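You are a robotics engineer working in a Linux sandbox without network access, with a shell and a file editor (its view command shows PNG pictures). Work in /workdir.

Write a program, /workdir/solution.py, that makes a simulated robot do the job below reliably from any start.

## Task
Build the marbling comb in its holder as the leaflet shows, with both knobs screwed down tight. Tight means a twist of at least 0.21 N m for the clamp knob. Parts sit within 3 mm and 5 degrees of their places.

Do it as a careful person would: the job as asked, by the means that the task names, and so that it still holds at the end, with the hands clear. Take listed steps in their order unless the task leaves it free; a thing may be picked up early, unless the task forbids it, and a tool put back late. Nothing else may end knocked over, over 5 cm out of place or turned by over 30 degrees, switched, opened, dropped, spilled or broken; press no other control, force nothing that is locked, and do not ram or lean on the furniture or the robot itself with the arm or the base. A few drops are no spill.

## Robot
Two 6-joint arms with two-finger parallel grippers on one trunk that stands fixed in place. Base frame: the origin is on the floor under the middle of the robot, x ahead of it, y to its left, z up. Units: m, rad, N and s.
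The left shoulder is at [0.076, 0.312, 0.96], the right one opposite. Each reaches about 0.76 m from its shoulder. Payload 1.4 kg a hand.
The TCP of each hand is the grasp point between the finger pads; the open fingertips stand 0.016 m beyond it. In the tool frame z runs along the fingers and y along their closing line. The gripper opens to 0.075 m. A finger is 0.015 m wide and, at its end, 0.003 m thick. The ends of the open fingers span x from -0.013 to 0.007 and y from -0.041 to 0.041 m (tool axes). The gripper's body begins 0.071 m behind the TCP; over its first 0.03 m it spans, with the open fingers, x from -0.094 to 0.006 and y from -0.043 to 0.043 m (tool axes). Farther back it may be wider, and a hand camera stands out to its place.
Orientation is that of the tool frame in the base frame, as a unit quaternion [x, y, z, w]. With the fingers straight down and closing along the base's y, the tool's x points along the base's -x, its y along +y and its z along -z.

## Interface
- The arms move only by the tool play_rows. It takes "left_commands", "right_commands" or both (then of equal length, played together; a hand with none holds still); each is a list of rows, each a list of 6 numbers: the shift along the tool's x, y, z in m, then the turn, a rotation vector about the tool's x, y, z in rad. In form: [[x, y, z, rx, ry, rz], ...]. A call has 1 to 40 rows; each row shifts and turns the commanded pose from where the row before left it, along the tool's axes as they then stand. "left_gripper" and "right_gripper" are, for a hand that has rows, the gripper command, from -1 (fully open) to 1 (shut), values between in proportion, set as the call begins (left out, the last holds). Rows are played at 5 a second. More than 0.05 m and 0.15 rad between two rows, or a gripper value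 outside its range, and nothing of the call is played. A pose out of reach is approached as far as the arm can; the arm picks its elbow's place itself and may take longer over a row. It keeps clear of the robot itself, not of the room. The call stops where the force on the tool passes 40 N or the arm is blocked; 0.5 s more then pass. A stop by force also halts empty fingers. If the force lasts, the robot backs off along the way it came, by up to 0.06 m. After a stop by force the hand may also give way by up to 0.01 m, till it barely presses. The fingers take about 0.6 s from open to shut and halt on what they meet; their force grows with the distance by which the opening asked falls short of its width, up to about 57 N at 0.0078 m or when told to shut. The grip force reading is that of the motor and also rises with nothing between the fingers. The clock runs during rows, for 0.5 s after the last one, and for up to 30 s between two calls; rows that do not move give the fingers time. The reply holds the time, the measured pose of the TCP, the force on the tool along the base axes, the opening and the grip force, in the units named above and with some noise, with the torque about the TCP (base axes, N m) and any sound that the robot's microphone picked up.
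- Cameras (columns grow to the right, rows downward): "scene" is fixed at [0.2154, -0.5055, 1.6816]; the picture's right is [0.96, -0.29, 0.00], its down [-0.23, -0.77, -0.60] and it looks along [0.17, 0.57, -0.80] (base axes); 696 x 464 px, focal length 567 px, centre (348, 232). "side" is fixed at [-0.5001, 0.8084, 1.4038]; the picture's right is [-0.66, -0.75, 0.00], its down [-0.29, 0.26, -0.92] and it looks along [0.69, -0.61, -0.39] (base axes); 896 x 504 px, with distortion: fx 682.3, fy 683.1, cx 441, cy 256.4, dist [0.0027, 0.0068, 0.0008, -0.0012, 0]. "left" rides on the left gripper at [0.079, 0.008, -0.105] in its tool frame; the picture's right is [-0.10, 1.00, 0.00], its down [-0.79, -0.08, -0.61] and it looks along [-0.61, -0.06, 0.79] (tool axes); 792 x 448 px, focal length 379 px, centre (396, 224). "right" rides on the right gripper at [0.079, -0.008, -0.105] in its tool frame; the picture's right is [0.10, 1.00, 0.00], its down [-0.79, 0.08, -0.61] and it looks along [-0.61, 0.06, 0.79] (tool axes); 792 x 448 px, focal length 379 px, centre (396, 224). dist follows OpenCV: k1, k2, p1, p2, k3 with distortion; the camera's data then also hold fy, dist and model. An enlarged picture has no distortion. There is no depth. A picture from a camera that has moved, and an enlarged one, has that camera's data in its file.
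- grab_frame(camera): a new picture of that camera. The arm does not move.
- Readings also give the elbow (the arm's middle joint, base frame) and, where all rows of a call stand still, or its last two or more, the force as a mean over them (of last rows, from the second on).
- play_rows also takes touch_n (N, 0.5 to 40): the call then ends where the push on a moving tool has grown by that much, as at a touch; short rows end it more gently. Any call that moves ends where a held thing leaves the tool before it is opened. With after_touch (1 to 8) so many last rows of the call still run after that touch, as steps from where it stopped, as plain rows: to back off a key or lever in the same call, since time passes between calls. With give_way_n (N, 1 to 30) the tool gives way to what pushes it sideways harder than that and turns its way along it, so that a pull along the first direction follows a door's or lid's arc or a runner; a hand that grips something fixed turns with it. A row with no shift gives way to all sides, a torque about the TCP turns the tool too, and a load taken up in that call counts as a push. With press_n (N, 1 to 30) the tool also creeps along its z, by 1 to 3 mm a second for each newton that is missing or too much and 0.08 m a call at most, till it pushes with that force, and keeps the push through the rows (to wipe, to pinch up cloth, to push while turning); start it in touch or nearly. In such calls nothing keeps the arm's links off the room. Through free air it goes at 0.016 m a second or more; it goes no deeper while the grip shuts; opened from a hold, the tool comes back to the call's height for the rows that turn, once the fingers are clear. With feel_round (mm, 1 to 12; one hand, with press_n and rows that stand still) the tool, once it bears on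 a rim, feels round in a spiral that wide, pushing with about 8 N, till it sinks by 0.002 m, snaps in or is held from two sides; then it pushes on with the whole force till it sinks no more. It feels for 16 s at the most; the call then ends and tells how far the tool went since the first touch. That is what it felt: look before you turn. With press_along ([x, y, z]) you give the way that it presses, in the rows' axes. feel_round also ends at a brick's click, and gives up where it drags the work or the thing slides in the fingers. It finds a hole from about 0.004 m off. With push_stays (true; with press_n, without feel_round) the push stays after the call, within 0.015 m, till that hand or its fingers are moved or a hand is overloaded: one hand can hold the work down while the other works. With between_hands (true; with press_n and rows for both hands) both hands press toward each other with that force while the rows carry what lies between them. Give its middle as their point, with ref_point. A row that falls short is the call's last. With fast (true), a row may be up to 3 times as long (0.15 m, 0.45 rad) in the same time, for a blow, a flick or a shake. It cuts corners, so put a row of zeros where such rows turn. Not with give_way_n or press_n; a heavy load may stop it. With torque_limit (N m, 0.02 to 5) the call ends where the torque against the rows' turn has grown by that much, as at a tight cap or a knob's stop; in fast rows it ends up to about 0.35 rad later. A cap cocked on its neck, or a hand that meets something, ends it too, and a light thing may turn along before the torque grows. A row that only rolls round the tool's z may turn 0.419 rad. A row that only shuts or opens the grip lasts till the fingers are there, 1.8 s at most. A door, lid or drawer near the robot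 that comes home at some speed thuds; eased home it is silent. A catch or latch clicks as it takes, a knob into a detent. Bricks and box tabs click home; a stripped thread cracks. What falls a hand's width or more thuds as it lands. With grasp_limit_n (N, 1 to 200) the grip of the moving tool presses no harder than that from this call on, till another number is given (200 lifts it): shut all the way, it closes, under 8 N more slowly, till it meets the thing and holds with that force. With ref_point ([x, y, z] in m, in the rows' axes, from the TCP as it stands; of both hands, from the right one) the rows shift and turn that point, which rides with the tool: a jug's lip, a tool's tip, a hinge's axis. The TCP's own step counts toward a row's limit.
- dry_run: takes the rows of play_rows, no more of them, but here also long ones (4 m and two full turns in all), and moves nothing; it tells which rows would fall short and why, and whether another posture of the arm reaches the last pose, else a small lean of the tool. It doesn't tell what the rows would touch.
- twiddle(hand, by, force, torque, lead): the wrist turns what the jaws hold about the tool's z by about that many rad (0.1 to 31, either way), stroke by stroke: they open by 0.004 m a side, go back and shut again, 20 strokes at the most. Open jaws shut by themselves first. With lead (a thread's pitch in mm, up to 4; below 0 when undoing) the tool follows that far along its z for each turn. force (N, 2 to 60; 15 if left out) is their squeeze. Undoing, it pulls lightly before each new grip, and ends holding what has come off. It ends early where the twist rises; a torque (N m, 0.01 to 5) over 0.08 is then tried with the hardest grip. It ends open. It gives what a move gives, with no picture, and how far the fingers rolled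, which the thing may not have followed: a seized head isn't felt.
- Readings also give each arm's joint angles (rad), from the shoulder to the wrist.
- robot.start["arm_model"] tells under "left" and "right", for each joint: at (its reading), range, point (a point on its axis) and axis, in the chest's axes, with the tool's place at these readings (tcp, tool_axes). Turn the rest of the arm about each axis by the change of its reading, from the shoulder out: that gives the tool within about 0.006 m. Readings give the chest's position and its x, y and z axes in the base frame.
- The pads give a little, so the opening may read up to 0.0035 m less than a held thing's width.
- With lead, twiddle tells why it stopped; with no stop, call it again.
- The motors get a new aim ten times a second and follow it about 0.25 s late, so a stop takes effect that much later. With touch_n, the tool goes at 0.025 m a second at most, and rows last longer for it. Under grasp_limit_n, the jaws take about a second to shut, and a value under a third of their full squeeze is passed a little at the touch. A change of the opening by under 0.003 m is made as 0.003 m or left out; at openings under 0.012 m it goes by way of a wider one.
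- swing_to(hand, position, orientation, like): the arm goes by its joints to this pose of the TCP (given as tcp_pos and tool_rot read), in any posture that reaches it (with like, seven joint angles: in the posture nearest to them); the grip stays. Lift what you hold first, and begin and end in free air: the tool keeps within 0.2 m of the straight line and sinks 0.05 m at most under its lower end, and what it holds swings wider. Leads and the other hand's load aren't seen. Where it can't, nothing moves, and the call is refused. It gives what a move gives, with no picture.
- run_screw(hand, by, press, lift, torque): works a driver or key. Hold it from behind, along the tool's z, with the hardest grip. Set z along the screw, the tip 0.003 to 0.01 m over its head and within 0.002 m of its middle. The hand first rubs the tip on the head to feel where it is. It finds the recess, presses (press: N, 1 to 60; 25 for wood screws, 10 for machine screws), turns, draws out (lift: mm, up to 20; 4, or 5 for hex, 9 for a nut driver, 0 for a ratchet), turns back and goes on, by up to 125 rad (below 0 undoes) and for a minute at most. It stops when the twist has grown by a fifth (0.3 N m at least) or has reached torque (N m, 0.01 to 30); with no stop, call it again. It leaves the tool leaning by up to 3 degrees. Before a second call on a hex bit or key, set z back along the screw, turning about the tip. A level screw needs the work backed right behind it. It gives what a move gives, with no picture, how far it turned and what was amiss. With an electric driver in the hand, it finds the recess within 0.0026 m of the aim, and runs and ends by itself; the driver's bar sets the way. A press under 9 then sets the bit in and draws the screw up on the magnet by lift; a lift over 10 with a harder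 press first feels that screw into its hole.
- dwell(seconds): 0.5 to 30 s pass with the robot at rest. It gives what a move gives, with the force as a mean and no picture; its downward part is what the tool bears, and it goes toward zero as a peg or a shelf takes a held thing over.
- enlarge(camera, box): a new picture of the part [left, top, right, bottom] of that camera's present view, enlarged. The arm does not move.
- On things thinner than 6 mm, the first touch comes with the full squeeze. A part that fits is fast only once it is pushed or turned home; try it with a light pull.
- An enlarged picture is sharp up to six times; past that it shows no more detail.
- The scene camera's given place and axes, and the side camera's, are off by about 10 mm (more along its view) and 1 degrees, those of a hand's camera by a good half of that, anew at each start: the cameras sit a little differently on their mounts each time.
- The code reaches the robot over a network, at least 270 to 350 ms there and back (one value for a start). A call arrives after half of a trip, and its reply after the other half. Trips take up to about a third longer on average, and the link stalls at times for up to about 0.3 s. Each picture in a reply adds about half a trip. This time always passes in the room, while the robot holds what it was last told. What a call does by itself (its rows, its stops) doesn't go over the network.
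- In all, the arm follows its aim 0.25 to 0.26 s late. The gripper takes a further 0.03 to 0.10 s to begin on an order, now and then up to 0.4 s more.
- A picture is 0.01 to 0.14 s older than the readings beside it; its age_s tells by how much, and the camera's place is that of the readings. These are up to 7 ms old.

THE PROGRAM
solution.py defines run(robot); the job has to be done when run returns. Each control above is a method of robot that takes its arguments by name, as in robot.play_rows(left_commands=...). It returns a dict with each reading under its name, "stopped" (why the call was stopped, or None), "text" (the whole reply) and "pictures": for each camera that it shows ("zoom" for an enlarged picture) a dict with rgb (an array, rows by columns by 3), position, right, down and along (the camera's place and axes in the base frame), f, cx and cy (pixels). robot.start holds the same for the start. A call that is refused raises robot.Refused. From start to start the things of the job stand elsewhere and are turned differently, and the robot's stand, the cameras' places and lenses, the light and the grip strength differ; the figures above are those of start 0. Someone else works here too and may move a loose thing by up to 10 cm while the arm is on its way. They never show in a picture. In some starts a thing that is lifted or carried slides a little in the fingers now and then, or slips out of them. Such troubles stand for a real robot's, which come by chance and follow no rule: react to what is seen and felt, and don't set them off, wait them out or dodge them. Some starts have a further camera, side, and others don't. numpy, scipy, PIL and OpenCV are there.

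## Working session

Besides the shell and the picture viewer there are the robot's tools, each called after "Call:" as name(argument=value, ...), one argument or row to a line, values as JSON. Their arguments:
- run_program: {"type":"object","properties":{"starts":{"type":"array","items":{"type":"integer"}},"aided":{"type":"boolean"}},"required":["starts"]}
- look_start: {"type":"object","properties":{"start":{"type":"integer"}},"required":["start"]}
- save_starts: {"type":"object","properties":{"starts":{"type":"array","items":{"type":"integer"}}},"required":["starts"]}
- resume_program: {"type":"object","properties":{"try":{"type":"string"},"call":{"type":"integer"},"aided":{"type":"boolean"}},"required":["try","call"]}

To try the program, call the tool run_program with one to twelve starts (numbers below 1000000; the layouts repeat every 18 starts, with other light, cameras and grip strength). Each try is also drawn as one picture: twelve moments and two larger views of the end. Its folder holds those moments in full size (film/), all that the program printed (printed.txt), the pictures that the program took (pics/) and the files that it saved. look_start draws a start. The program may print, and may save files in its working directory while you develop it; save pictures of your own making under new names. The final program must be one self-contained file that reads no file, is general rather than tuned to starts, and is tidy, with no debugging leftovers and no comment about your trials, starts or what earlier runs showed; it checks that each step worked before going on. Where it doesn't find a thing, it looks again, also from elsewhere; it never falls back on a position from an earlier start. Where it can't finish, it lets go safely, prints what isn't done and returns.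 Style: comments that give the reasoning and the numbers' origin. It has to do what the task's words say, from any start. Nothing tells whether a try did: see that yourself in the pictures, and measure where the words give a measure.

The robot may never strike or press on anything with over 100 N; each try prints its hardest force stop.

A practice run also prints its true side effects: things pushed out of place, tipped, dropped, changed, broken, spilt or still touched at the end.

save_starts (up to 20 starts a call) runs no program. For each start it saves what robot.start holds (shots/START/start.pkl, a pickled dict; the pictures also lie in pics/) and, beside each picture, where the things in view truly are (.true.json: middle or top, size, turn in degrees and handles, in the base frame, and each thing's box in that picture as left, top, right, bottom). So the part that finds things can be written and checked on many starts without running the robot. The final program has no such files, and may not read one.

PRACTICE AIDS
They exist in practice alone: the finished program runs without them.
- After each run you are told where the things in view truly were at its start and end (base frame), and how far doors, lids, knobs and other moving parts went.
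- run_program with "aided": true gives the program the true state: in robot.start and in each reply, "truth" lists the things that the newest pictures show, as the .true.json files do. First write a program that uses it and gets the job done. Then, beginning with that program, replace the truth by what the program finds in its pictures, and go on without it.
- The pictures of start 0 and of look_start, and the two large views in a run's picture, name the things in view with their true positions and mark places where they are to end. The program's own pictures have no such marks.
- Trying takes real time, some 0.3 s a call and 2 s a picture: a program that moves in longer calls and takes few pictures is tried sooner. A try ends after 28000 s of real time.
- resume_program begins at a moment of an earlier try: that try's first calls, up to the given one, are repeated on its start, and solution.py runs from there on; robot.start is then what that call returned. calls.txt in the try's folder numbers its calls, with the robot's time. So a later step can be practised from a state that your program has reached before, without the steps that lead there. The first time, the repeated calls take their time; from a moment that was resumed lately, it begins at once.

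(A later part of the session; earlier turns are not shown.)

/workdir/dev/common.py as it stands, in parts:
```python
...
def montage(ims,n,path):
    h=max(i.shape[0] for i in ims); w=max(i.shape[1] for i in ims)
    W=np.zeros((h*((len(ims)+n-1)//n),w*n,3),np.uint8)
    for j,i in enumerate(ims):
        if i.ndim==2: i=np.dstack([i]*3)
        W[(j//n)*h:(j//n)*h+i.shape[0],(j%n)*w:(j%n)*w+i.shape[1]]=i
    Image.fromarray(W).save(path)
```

View /workdir/v/a.png

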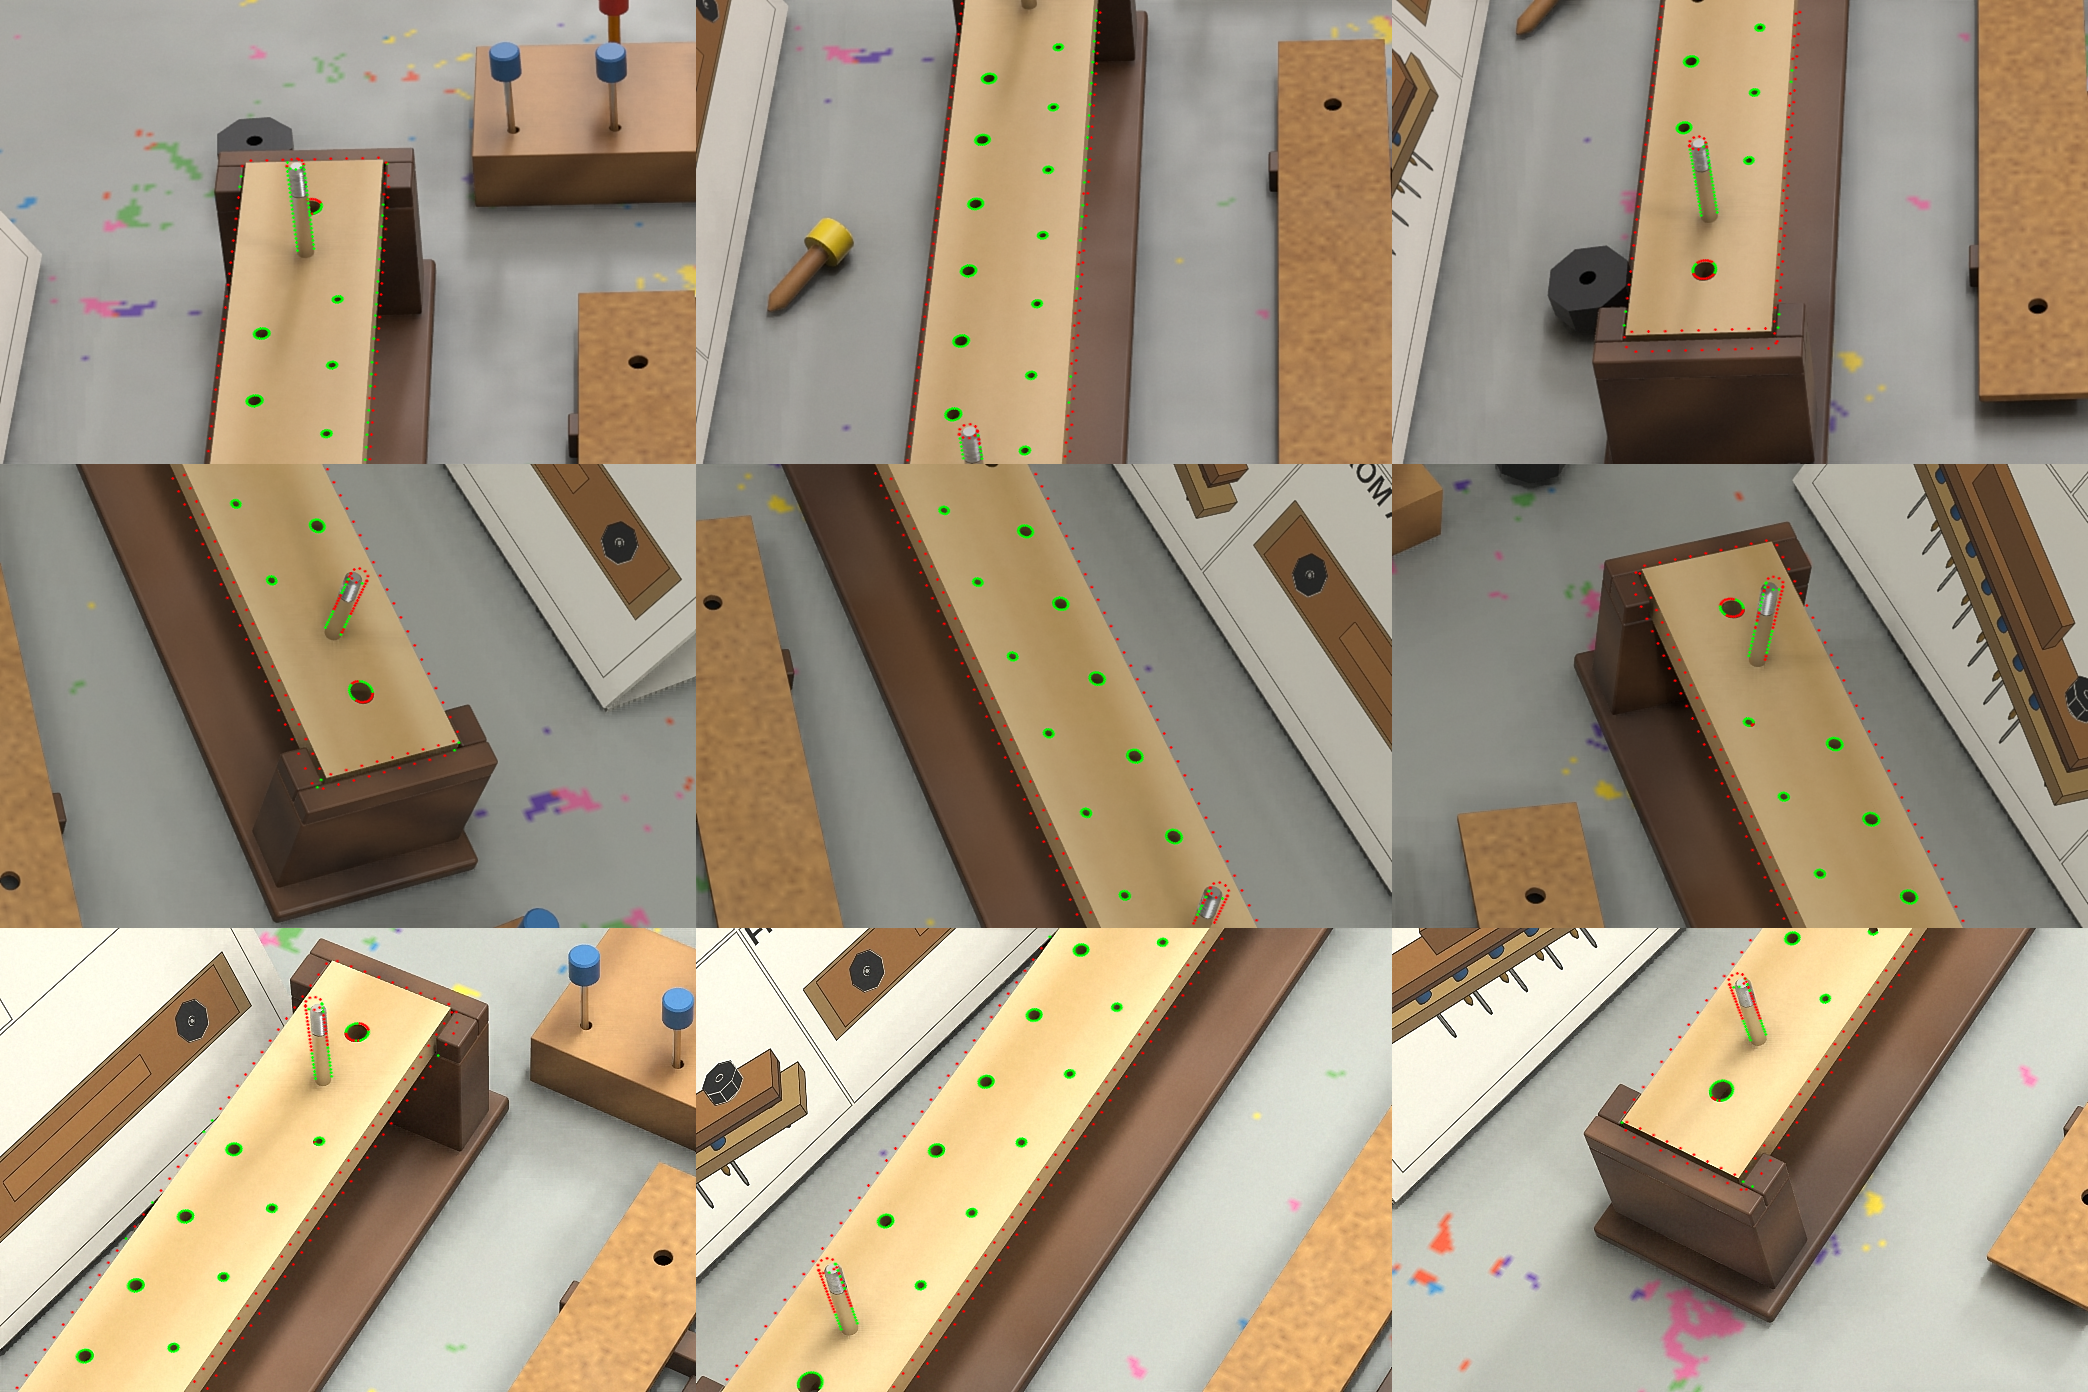

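```bash
cd /workdir; ls; ls dev runs; cat dev/lib0.py; cat dev/common.py
```

```text
dev
pics
runs
shots
solution.py
start0
v
dev:
common.py
e1.py
e2.py
e3.py
e4.py
kin0.py
lib0.py
t1.py
t2.py
t3.py
vis0.py

runs:
002_start9
003_start0
004_start0
004_start1
004_start2
004_start3
005_start14
006_start14
007_start0
007_start14
007_start4
007_start9
import numpy as np, time, pickle
from scipy.spatial.transform import Rotation as Rot
np.set_printoptions(precision=4, suppress=True, linewidth=170)
LOG=open('log.txt','w')
def log(*a): print(*a,file=LOG,flush=True)
def unit(v): return np.asarray(v,float)/np.linalg.norm(v)
def rotv(v): return Rot.from_rotvec(v).as_matrix()
def logr(R): return Rot.from_matrix(R).as_rotvec()
def tool_frame(heading,tilt):
    d=np.array([np.cos(heading),np.sin(heading),0]); up=np.array([0,0,1.])
    z=np.sin(tilt)*d-np.cos(tilt)*up; x=-np.cos(tilt)*d-np.sin(tilt)*up
    return np.column_stack([x,np.cross(z,x),z])
BASE={'left':np.array([0.06,0.3,0.96]),'right':np.array([0.06,-0.3,0.96])}
def ik(hand,p,R):
    w=p-0.1663*R[:,2]-0.044*R[:,0]-BASE[hand]
    az=np.arctan2(w[1],w[0]); M=rotv([0,0,-az])@R
    z=M[:,2]; side=np.arcsin(z[1]); pitch=np.arctan2(z[0],-z[2])
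    r=np.hypot(w[0],w[1])-0.02-0.074*np.sin(pitch); h=w[2]+0.074*np.cos(pitch)
    d=np.hypot(r,h); a,b=0.264,0.25224
    if d>a+b: return None,d
    inner=np.arccos((a*a+b*b-d*d)/(2*a*b)); q2=np.arctan2(r,h)-np.arccos((a*a+d*d-b*b)/(2*a*d))
    q4=np.pi-inner+0.24017; q5=np.pi/2-pitch-q2-(q4-np.pi/2)
    x0=np.array([-np.cos(pitch),0,-np.sin(pitch)]); y0=np.cross(z,x0)
    roll=np.arctan2(M[:,0]@y0,M[:,0]@x0)
    s=1 if hand=='right' else -1
    return np.array([s*az,q2,0,q4,q5,np.pi/2-s*side,s*roll]),d
class Arm:
    def __init__(s,robot,hand):
        s.robot=robot; s.h=hand; s.take(robot.start); s.cp=s.p.copy(); s.cR=s.R.copy(); s.log=[]
    def take(s,r):
        h=s.h; s.r=r; s.p=np.array(r[h+'_tcp_pos']); s.R=Rot.from_quat(r[h+'_tool_rot']).as_matrix(); s.q=np.array(r[h+'_joint angles'])
    def rows(s,p,R,step=0.03,turn=0.12,n=None):
        w=logr(s.cR.T@R)
        n=n or max(1,int(np.ceil(max(np.linalg.norm(p-s.cp)/step,np.linalg.norm(w)/turn))))
        rows=[];Rk=s.cR
        for k in range(n):
            rows.append(list(map(float,np.r_[Rk.T@(p-s.cp)/n,w/n]))); Rk=Rk@rotv(w/n)
        return rows
    def go(s,p,R=None,grip=None,hold=0,step=0.03,turn=0.12,n=None,tag='',**kw):
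        p=np.array(p,float); R=s.cR if R is None else R
        rows=s.rows(p,R,step,turn,n)+[[0]*6]*hold
        if grip is not None: kw[s.h+'_gripper']=grip
        r=s.robot.play_rows(**{s.h+'_commands':rows},**kw)
        s.cp=p; s.cR=R; s.take(r)
        log(tag,s.h,'t',r['clock'],'cmd',p,'err mm',((s.p-p)*1000).round(1),'deg',np.degrees(logr(s.R@R.T)).round(1),'F',r[s.h+'_ft_force'],'q',s.q,'op',r[s.h+'_opening'],r['stopped'] or '')
        return r
    def pic(s):
        return s.robot.grab_frame(camera=s.h)['pictures'][s.h]
    def zoom(s,box,cam=None):
        return s.robot.enlarge(camera=cam or s.h,box=[float(b) for b in box])['pictures']['zoom']
import numpy as np, pickle, json, glob, cv2
from PIL import Image
from scipy.spatial.transform import Rotation as Rot
np.set_printoptions(precision=4, suppress=True, linewidth=170)
def load_start(s): return pickle.load(open(f'/workdir/shots/{s}/start.pkl','rb'))
def truth(s):
    T={}
    for f in glob.glob(f'/workdir/shots/{s}/pics/*.true.json'):
        for t in json.load(open(f))['things']:
            T[(t['name'],tuple(t['centre']))]=t
    return list(T.values())
def load_pic(path):
    path=path.replace('.png','')
    d=json.load(open(path+'.json'))
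    for k in ('position','right','down','along'): d[k]=np.array(d[k])
    d['rgb']=np.array(Image.open(path+'.png').convert('RGB'))
    return d
def proj(p,X):
    X=np.asarray(X,float)-p['position']
    z=X@p['along']
    return np.stack([p['cx']+p['f']*(X@p['right'])/z,p['cy']+p.get('fy',p['f'])*(X@p['down'])/z],-1)
def rect(p,z,x0=0.25,x1=0.85,y0=-0.55,y1=0.55,res=0.002):
    xs=np.arange(x1,x0,-res); ys=np.arange(y1,y0,-res)
    X=np.stack(np.broadcast_arrays(xs[:,None],ys[None,:],z),-1)
    uv=proj(p,X).astype(np.float32)
    return cv2.remap(p['rgb'],uv[...,0]-0.5,uv[...,1]-0.5,cv2.INTER_LINEAR)
def montage(ims,n,path):
    h=max(i.shape[0] for i in ims); w=max(i.shape[1] for i in ims)
    W=np.zeros((h*((len(ims)+n-1)//n),w*n,3),np.uint8)
    for j,i in enumerate(ims):
        if i.ndim==2: i=np.dstack([i]*3)
        W[(j//n)*h:(j//n)*h+i.shape[0],(j%n)*w:(j%n)*w+i.shape[1]]=i
    Image.fromarray(W).save(path)
```

```bash
cd /workdir; cat dev/vis0.py; cat dev/t3.py; cat dev/e4.py
```

```text
import numpy as np, cv2
from scipy.spatial.transform import Rotation as Rot
MM=1e-3
UP=np.array([0.,0.,1.])
def unit(v):
    v=np.asarray(v,float); return v/np.linalg.norm(v,axis=-1,keepdims=True)
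def rotv(v): return Rot.from_rotvec(np.asarray(v,float)).as_matrix()
def logr(R): return Rot.from_matrix(R).as_rotvec()
class Pose:
    def __init__(s,p=(0,0,0),R=np.eye(3)): s.p=np.array(p,float); s.R=np.array(R,float)
    def __matmul__(s,o):
        if isinstance(o,Pose): return Pose(s.p+s.R@o.p,s.R@o.R)
        return np.asarray(o,float)@s.R.T+s.p
    @property
    def inv(s): return Pose(-s.R.T@s.p,s.R.T)
class View:
    def __init__(s,pic,pose=None):
        R=np.column_stack([pic['right'],pic['down'],pic['along']]); u,_,vt=np.linalg.svd(R)
        s.pose=pose or Pose(pic['position'],u@vt); s.rgb=pic['rgb']; s.f=pic['f']; s.c=np.array([pic['cx'],pic['cy']])-0.5
        s.size=np.array(s.rgb.shape[1::-1]); s.smooth={}
    def project(s,X):
        Y=s.pose.inv@X
        return s.c+s.f*Y[...,:2]/np.maximum(Y[...,2:],1e-3)
    def ray(s,uv):
        d=(np.asarray(uv,float)-s.c)/s.f
        return np.concatenate([d,np.ones_like(d[...,:1])],-1)@s.pose.R.T
    def on_level(s,uv,z):
        r=s.ray(uv); return s.pose.p+r*((z-s.pose.p[2])/r[...,2:])
    def inside(s,uv,m=0): return np.all((uv>=m)&(uv<=s.size-1-m),-1)
    def colours(s,uv,blur=0.7):
        if blur not in s.smooth: s.smooth[blur]=cv2.GaussianBlur(s.rgb.astype(np.float32),(0,0),blur)
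        uv=np.asarray(uv,np.float32); flat=uv.reshape(-1,uv.shape[-2],2)
        return cv2.remap(s.smooth[blur],flat[...,0],flat[...,1],cv2.INTER_LINEAR,borderMode=cv2.BORDER_REPLICATE).reshape(uv.shape[:-1]+(3,))
def along(a,b,step):
    n=max(2,int(round(np.linalg.norm(b-a)/step))); t=(np.arange(n)[:,None]+0.5)/n
    return a+t*(b-a),np.tile(unit(b-a),(n,1))
def arc(c,r,a0,a1,step):
    n=max(4,int(round(abs(a1-a0)*r/step))); a=a0+(a1-a0)*(np.arange(n)+0.5)/n
    return c+r*np.c_[np.cos(a),np.sin(a),0*a],np.c_[-np.sin(a),np.cos(a),0*a]
class Prism:
    """Upright convex prism on a counter-clockwise polygon."""
    def __init__(s,poly,z0,z1,step=0.006,drawn=True):
        s.poly=np.array(poly,float); s.z0,s.z1,s.step,s.drawn=z0,z1,step,drawn
        e=unit(np.roll(s.poly,-1,0)-s.poly); n=np.c_[e[:,1],-e[:,0],0*e[:,0]]
        s.N=np.vstack([n,UP,-UP]); s.d=np.r_[(n[:,:2]*s.poly).sum(1),z1,-z0]
    def edges(s,eye):
        if not s.drawn: return []
        seen=s.N@eye>s.d; n=len(s.poly); out=[]
        for i in range(n):
            a,b=s.poly[i],s.poly[(i+1)%n]
            if seen[i] or seen[n]: out.append(along(np.r_[a,s.z1],np.r_[b,s.z1],s.step))
            if seen[i] or seen[n+1]: out.append(along(np.r_[a,s.z0],np.r_[b,s.z0],s.step))
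            if seen[i] or seen[(i-1)%n]: out.append(along(np.r_[a,s.z0],np.r_[a,s.z1],s.step))
        return out
    def hides(s,eye,X,margin=-0.0003):
        num=s.d+margin-X@s.N.T; den=(eye-X)@s.N.T
        t=num/np.where(np.abs(den)<1e-12,1e-12,den)
        return np.where(den<0,t,0).max(1).clip(0)<np.where(den>=0,t,1).min(1).clip(None,1)
    def distance(s,X):
        g=X@s.N.T-s.d; side=g[...,:-2].max(-1); up=g[...,-2:].max(-1)
        return np.where((side>0)&(up>0),np.hypot(side,up),np.maximum(side,up))
def box(x0,x1,y0,y1,z0,z1,**kw): return Prism([(x0,y0),(x1,y0),(x1,y1),(x0,y1)],z0,z1,**kw)
def polygon(r,n,c=(0,0),phase=0.):
    a=phase+2*np.pi*np.arange(n)/n; return np.c_[np.cos(a),np.sin(a)]*r+c
class Round(Prism):
    """Upright cylinder, or cone from radius r0 at its foot to r1 at its top."""
    def __init__(s,c,r0,r1,z0,z1,step=0.001,rims=(True,True)):
        super().__init__(polygon(min(r0,r1)+1e-6,12,c),z0,z1,step); s.c,s.r,s.rims=np.r_[c,0.],(r0,r1),rims
    def edges(s,eye):
        v=eye-s.c; a=np.arctan2(v[1],v[0]); k=(s.r[1]-s.r[0])/(s.z1-s.z0)
        cosine=(s.r[0]+k*(v[2]-s.z0))/np.hypot(v[0],v[1]); w=np.arccos(np.clip(cosine,-1,1)); out=[]
        if abs(cosine)<1:
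            for b in (a-w,a+w):
                d=np.array([np.cos(b),np.sin(b),0]); out.append(along(s.c+s.r[0]*d+s.z0*UP,s.c+s.r[1]*d+s.z1*UP,s.step))
        for r,z,full,rim in zip(s.r,(s.z0,s.z1),(v[2]<s.z0,v[2]>s.z1),s.rims):
            h=np.pi if full else w
            if rim and h>0: out.append(arc(s.c+z*UP,r,a-h,a+h,s.step))
        return out
class Hole:
    def __init__(s,c,r,step=0.0008): s.c,s.r,s.step=np.array(c,float),r,step
    def edges(s,eye): return [arc(s.c,s.r,0,2*np.pi,s.step)] if eye[2]>s.c[2] else []
    def hides(s,eye,X,margin=0): return np.zeros(len(X),bool)
def outline(view,parts,pose,covers=()):
    eye=pose.inv@view.pose.p
    E=[(X,T,np.full(len(X),100*i+j)) for i,p in enumerate(parts) for j,(X,T) in enumerate(p.edges(eye))]
    X,T,tag=(np.concatenate(c) for c in zip(*E))
    keep=view.inside(view.project(pose@X),3)&((view.pose.inv@(pose@X))[:,2]>0.02)
    X,T,tag=X[keep],T[keep],tag[keep]
    hid=np.zeros(len(X),bool)
    for p in parts: hid|=p.hides(eye,X)
    for cp,ps in covers:
        Y=cp.inv@(pose@X); e=cp.inv@view.pose.p
        for p in ps: hid|=p.hides(e,Y,0.0007)
    return X[~hid],T[~hid],tag[~hid]
def find_edges(view,X,T,reach,blur=0.7,keep=3,floor=2.5):
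    uv=view.project(X); t=view.project(X+1e-4*T)-uv; t/=np.linalg.norm(t,axis=1,keepdims=True)+1e-12
    n=np.c_[-t[:,1],t[:,0]]; s=np.arange(-reach-1.5,reach+1.6,0.5)
    line=uv[:,None]+s[None,:,None]*n[:,None]
    col=sum(view.colours(line+k*t[:,None],blur) for k in (-1,0,1))/3
    g=np.linalg.norm(col[:,2:]-col[:,:-2],axis=2); s=s[1:-1]
    a,b,c=g[:,:-2],g[:,1:-1],g[:,2:]
    peak=(b>=a)&(b>c)&(b>floor)&(b>0.2*g.max(1,keepdims=True))&view.inside(line[:,2:-2],1)
    at=s[1:-1]+0.25*(a-c)/np.minimum(a-2*b+c,-1e-6)
    score=np.where(peak,np.sqrt(b)*np.exp(-0.5*(at/reach)**2),0)
    best=np.argsort(-score,1)[:,:keep]; pick=lambda v:np.take_along_axis(v,best,1)
    return n,(uv*n).sum(1)[:,None]+pick(at),np.where(pick(score)>0,pick(b),0)
def track(views,parts,pose,sigma,reaches=(8,4,2.5),covers=(),pivot=(0,0,0),noise=0.6):
    prior=pose; pivot=np.array(pivot,float); P=np.diag(1/np.asarray(sigma,float)**2)
    for reach in reaches:
        data=[]
        for v in views:
            X,T,tag=outline(v,parts,pose,covers)
            if len(X): data.append((v,X,tag)+find_edges(v,pose@X,T@pose.R.T,reach))
        for it in range(6):
            width=max(0.9,reach*0.6**(it+1)); c=pose@pivot
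            H=P.copy(); b=-P@np.r_[c-prior@pivot,logr(pose.R@prior.R.T)]; info=[]
            for v,X,tag,n,at,g in data:
                W=pose@X; Y=v.pose.inv@W; r=at-(v.project(W)*n).sum(1)[:,None]
                like=np.minimum(g/12,1)/(1+(r/width)**2)**2; k=like.argmax(1); i=np.arange(len(k)); r=r[i,k]; w=like[i,k]
                dY=np.c_[n,-(n*Y[:,:2]).sum(1)/Y[:,2]]*v.f/Y[:,2:]; dW=dY@v.pose.R.T
                J=np.c_[dW,np.cross(W-c,dW)]; ww=w/(noise*width)**2
                H+=(J.T*ww)@J; b+=J.T@(ww*r); info.append((v,W,tag,n,r,(g[i,k]>0)&(np.abs(r)<1.2)))
            d=np.linalg.solve(H,b); R=rotv(d[3:]); pose=Pose(c+d[:3]+R@(pose.p-c),R@pose.R)
    good=np.concatenate([i[5] for i in info]) if info else np.zeros(1)
    return pose,good.mean(),info,H
def draw(info_i,scale=1):
    v,W,tag,n,r,good=info_i; im=cv2.resize(v.rgb,None,fx=scale,fy=scale,interpolation=cv2.INTER_CUBIC)
    for uv,g in zip(v.project(W),good):
        cv2.circle(im,tuple(int(round(x)) for x in ((uv+0.5)*scale-0.5)*8),6,(0,255,0) if g else (255,0,0),-1,cv2.LINE_AA,3)
    return im
from common import *
from vis0 import *
def holder(row=0.013,guide=0.153,stud=0.128):
    parts=[Hole((-row,0.034*k,0),0.0017) for k in range(-3,4)]+[Hole((row,0.034*(k+.5),0),0.0027) for k in range(-3,3)]+[Hole((0,s*guide,0),0.0042) for s in (-1,1)]
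    parts+=[box(-.027,.027,-.18,.18,-.012,0)]
    parts+=[Round((0,s*stud),.003,.003,0,0.042,step=0.002,rims=(False,True)) for s in (-1,1)]
    return parts
if __name__=='__main__':
  ims=[]
  for s,(hx,hy) in {14:(0.635,-0.049),0:(0.585,0.03),9:(0.62,0.09),4:(0.58,-0.03)}.items():
    V=[View(load_pic(f)) for f in sorted(glob.glob(f'../runs/007_start{s}/pics/*zoom.png'))[:3]]
    # coarse search by darkness at the holes
    best=None
    pts=np.array([p.c for p in holder()[:15]])
    for yaw in np.radians(np.arange(-2.5,2.6,0.25)):
        g=np.stack(np.meshgrid(np.arange(-.05,.05,.001),np.arange(-.05,.05,.001)),-1).reshape(-1,2)
        X=(pts@rotv([0,0,yaw]).T)[None]+np.c_[g+[hx,hy],np.full(len(g),0.809)][:,None]
        sc=np.zeros(X.shape[:2])
        for v in V:
            uv=v.project(X); sc=np.maximum(sc,v.inside(uv)*(v.colours(uv,8.)[...,0]-v.colours(uv,2.)[...,0]))
        sc=np.sqrt(sc).sum(1); k=sc.argmax()
        if best is None or sc[k]>best[0]: best=(sc[k],Pose(np.r_[g[k]+[hx,hy],0.809],rotv([0,0,yaw])))
    pose,fr,info,H=track(V,holder()[:15],best[1],[.02]*3+[.03]*3,reaches=(8,5,3,3))
    print(s,pose.p,np.degrees(logr(pose.R)),fr)
    pickle.dump(pose,open(f'/tmp/hp{s}.pkl','wb'))
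    pose,fr,info,H=track(V,holder(),pose,[1e-6]*6,reaches=(3,))
    ims+=[draw(i) for i in info]
  montage(ims[:9],3,'../v/a.png')
def run(robot):
    D=np.radians
    recs=[]
    cam=robot.start['pictures']['scene']
    key=round(float(cam['position'][1]),2)
    hx,hy={0.71:(0.625,-0.07),-0.51:(0.585,0.03),0.58:(0.62,0.09),-1.12:(0.58,-0.03)}[key]
    arms={h:Arm(robot,h) for h in ('right','left')}
    def szoom(X,w,camn='scene'):
        c=robot.start['pictures'][camn]; v=np.array(X)-c['position']; z=v@c['along']
        u=c['cx']+c['f']*(v@c['right'])/z; t=c['cy']+c['f']*(v@c['down'])/z; k=w*c['f']/z
        try: robot.enlarge(camera=camn,box=[u-k*.75,t-k/2,u+k*.75,t+k/2])
        except robot.Refused as e: log('ref',e)
    arms['right'].go([0.25,-0.5,1.02]); 
    for dy in (-0.14,0,0.14): szoom([hx,hy+dy,0.79],0.17)
    for h,sg in (('right',-1),('left',1)):
        a=arms[h]
        for (dx,dy,z,hd,tl) in [(-0.20,0.10,1.0,10,10),(-0.12,0.08,0.95,15,25),(-0.03,0.06,0.90,20,45),(-0.01,0.03,0.875,22,52),(-0.02,0.13,0.89,50,45),(-0.03,0.13,0.89,-25,45),(-0.08,0.28,0.90,65,30),(-0.16,0.24,0.88,40,25),(-0.14,0.06,0.9,75,10),(-0.12,0.2,0.9,-15,20),(-0.02,0.10,0.885,15,48)]:
            p=np.array([hx+dx,hy+sg*dy,z]); R=tool_frame(-sg*D(hd),D(tl)); q,d=ik(h,p,R)
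            if q is None or d>0.505: log('skip',d); continue
            r=a.go(p,R,hold=1); pic=a.pic()
            recs.append(dict(h=h,p=a.p,R=a.R,q=a.q,pic=pic,r={k:v for k,v in r.items() if k!='pictures'}))
            if tl==10 and hd==10:
                for g in (-1,0,1):
                    r=a.go(a.cp,grip=g,hold=3); recs.append(dict(h=h,fing=r[h+'_opening'],pic=a.zoom([270,120,530,267])))
                a.go(a.cp,grip=-1)
        a.go([0.3,sg*0.45,1.0],tool_frame(0,0))
    pickle.dump(recs,open('recs.pkl','wb'))
```

View /workdir/start0/pics/000_scene.png

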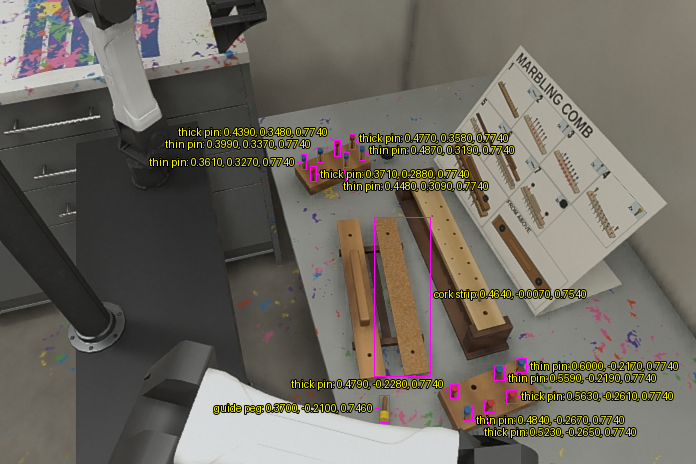

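```bash
cd /workdir/dev; ls ../runs/007_start14/pics | grep png | tr '\n' ' '; ls ../v; python -c "
from common import *
recs=pickle.load(open('../runs/007_start14/recs.pkl','rb'))
print(len(recs))
ims=[r['pic']['rgb'] for r in recs]
for r in recs: print(r['h'], r.get('p'), r.get('fing'))
montage(ims[:6],2,'../v/a.png'); montage(ims[6:12],2,'../v/b.png')
"
```

```text
000_left.png 000_right.png 000_scene.png 000_side.png 002_zoom.png 003_zoom.png 004_zoom.png 007_right.png 009_zoom.png 011_zoom.png 014_zoom.png 017_right.png 020_right.png 022_right.png 024_right.png 027_right.png 029_right.png 032_right.png 034_right.png 037_right.png 039_right.png 043_left.png 046_left.png 048_left.png 051_left.png 053_left.png 056_left.png 058_left.png 061_left.png a.png
b.png
m0.png
m1.png
m2.png
22
right [ 0.4248 -0.1694  1.0001] None
right None 0.075
right None 0.038
right None 0.0
right [ 0.5035 -0.149   0.9497] None
right [ 0.594  -0.1304  0.8998] None
right [ 0.6139 -0.1002  0.8747] None
right [ 0.6056 -0.2001  0.891 ] None
right [ 0.595  -0.2006  0.8912] None
right [ 0.5442 -0.3502  0.9   ] None
right [ 0.4629 -0.3092  0.8798] None
right [ 0.4852 -0.1279  0.9006] None
right [ 0.5054 -0.2691  0.8998] None
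right [ 0.6042 -0.1702  0.8861] None
left [ 0.5938 -0.0105  0.9026] None
left [ 0.6139 -0.042   0.8781] None
left [0.6044 0.059  0.891 ] None
left [0.5947 0.0597 0.8894] None
left [0.546  0.2096 0.9005] None
left [0.466  0.1707 0.8787] None
left [0.5057 0.1297 0.9004] None
left [0.6044 0.0306 0.8871] None
```

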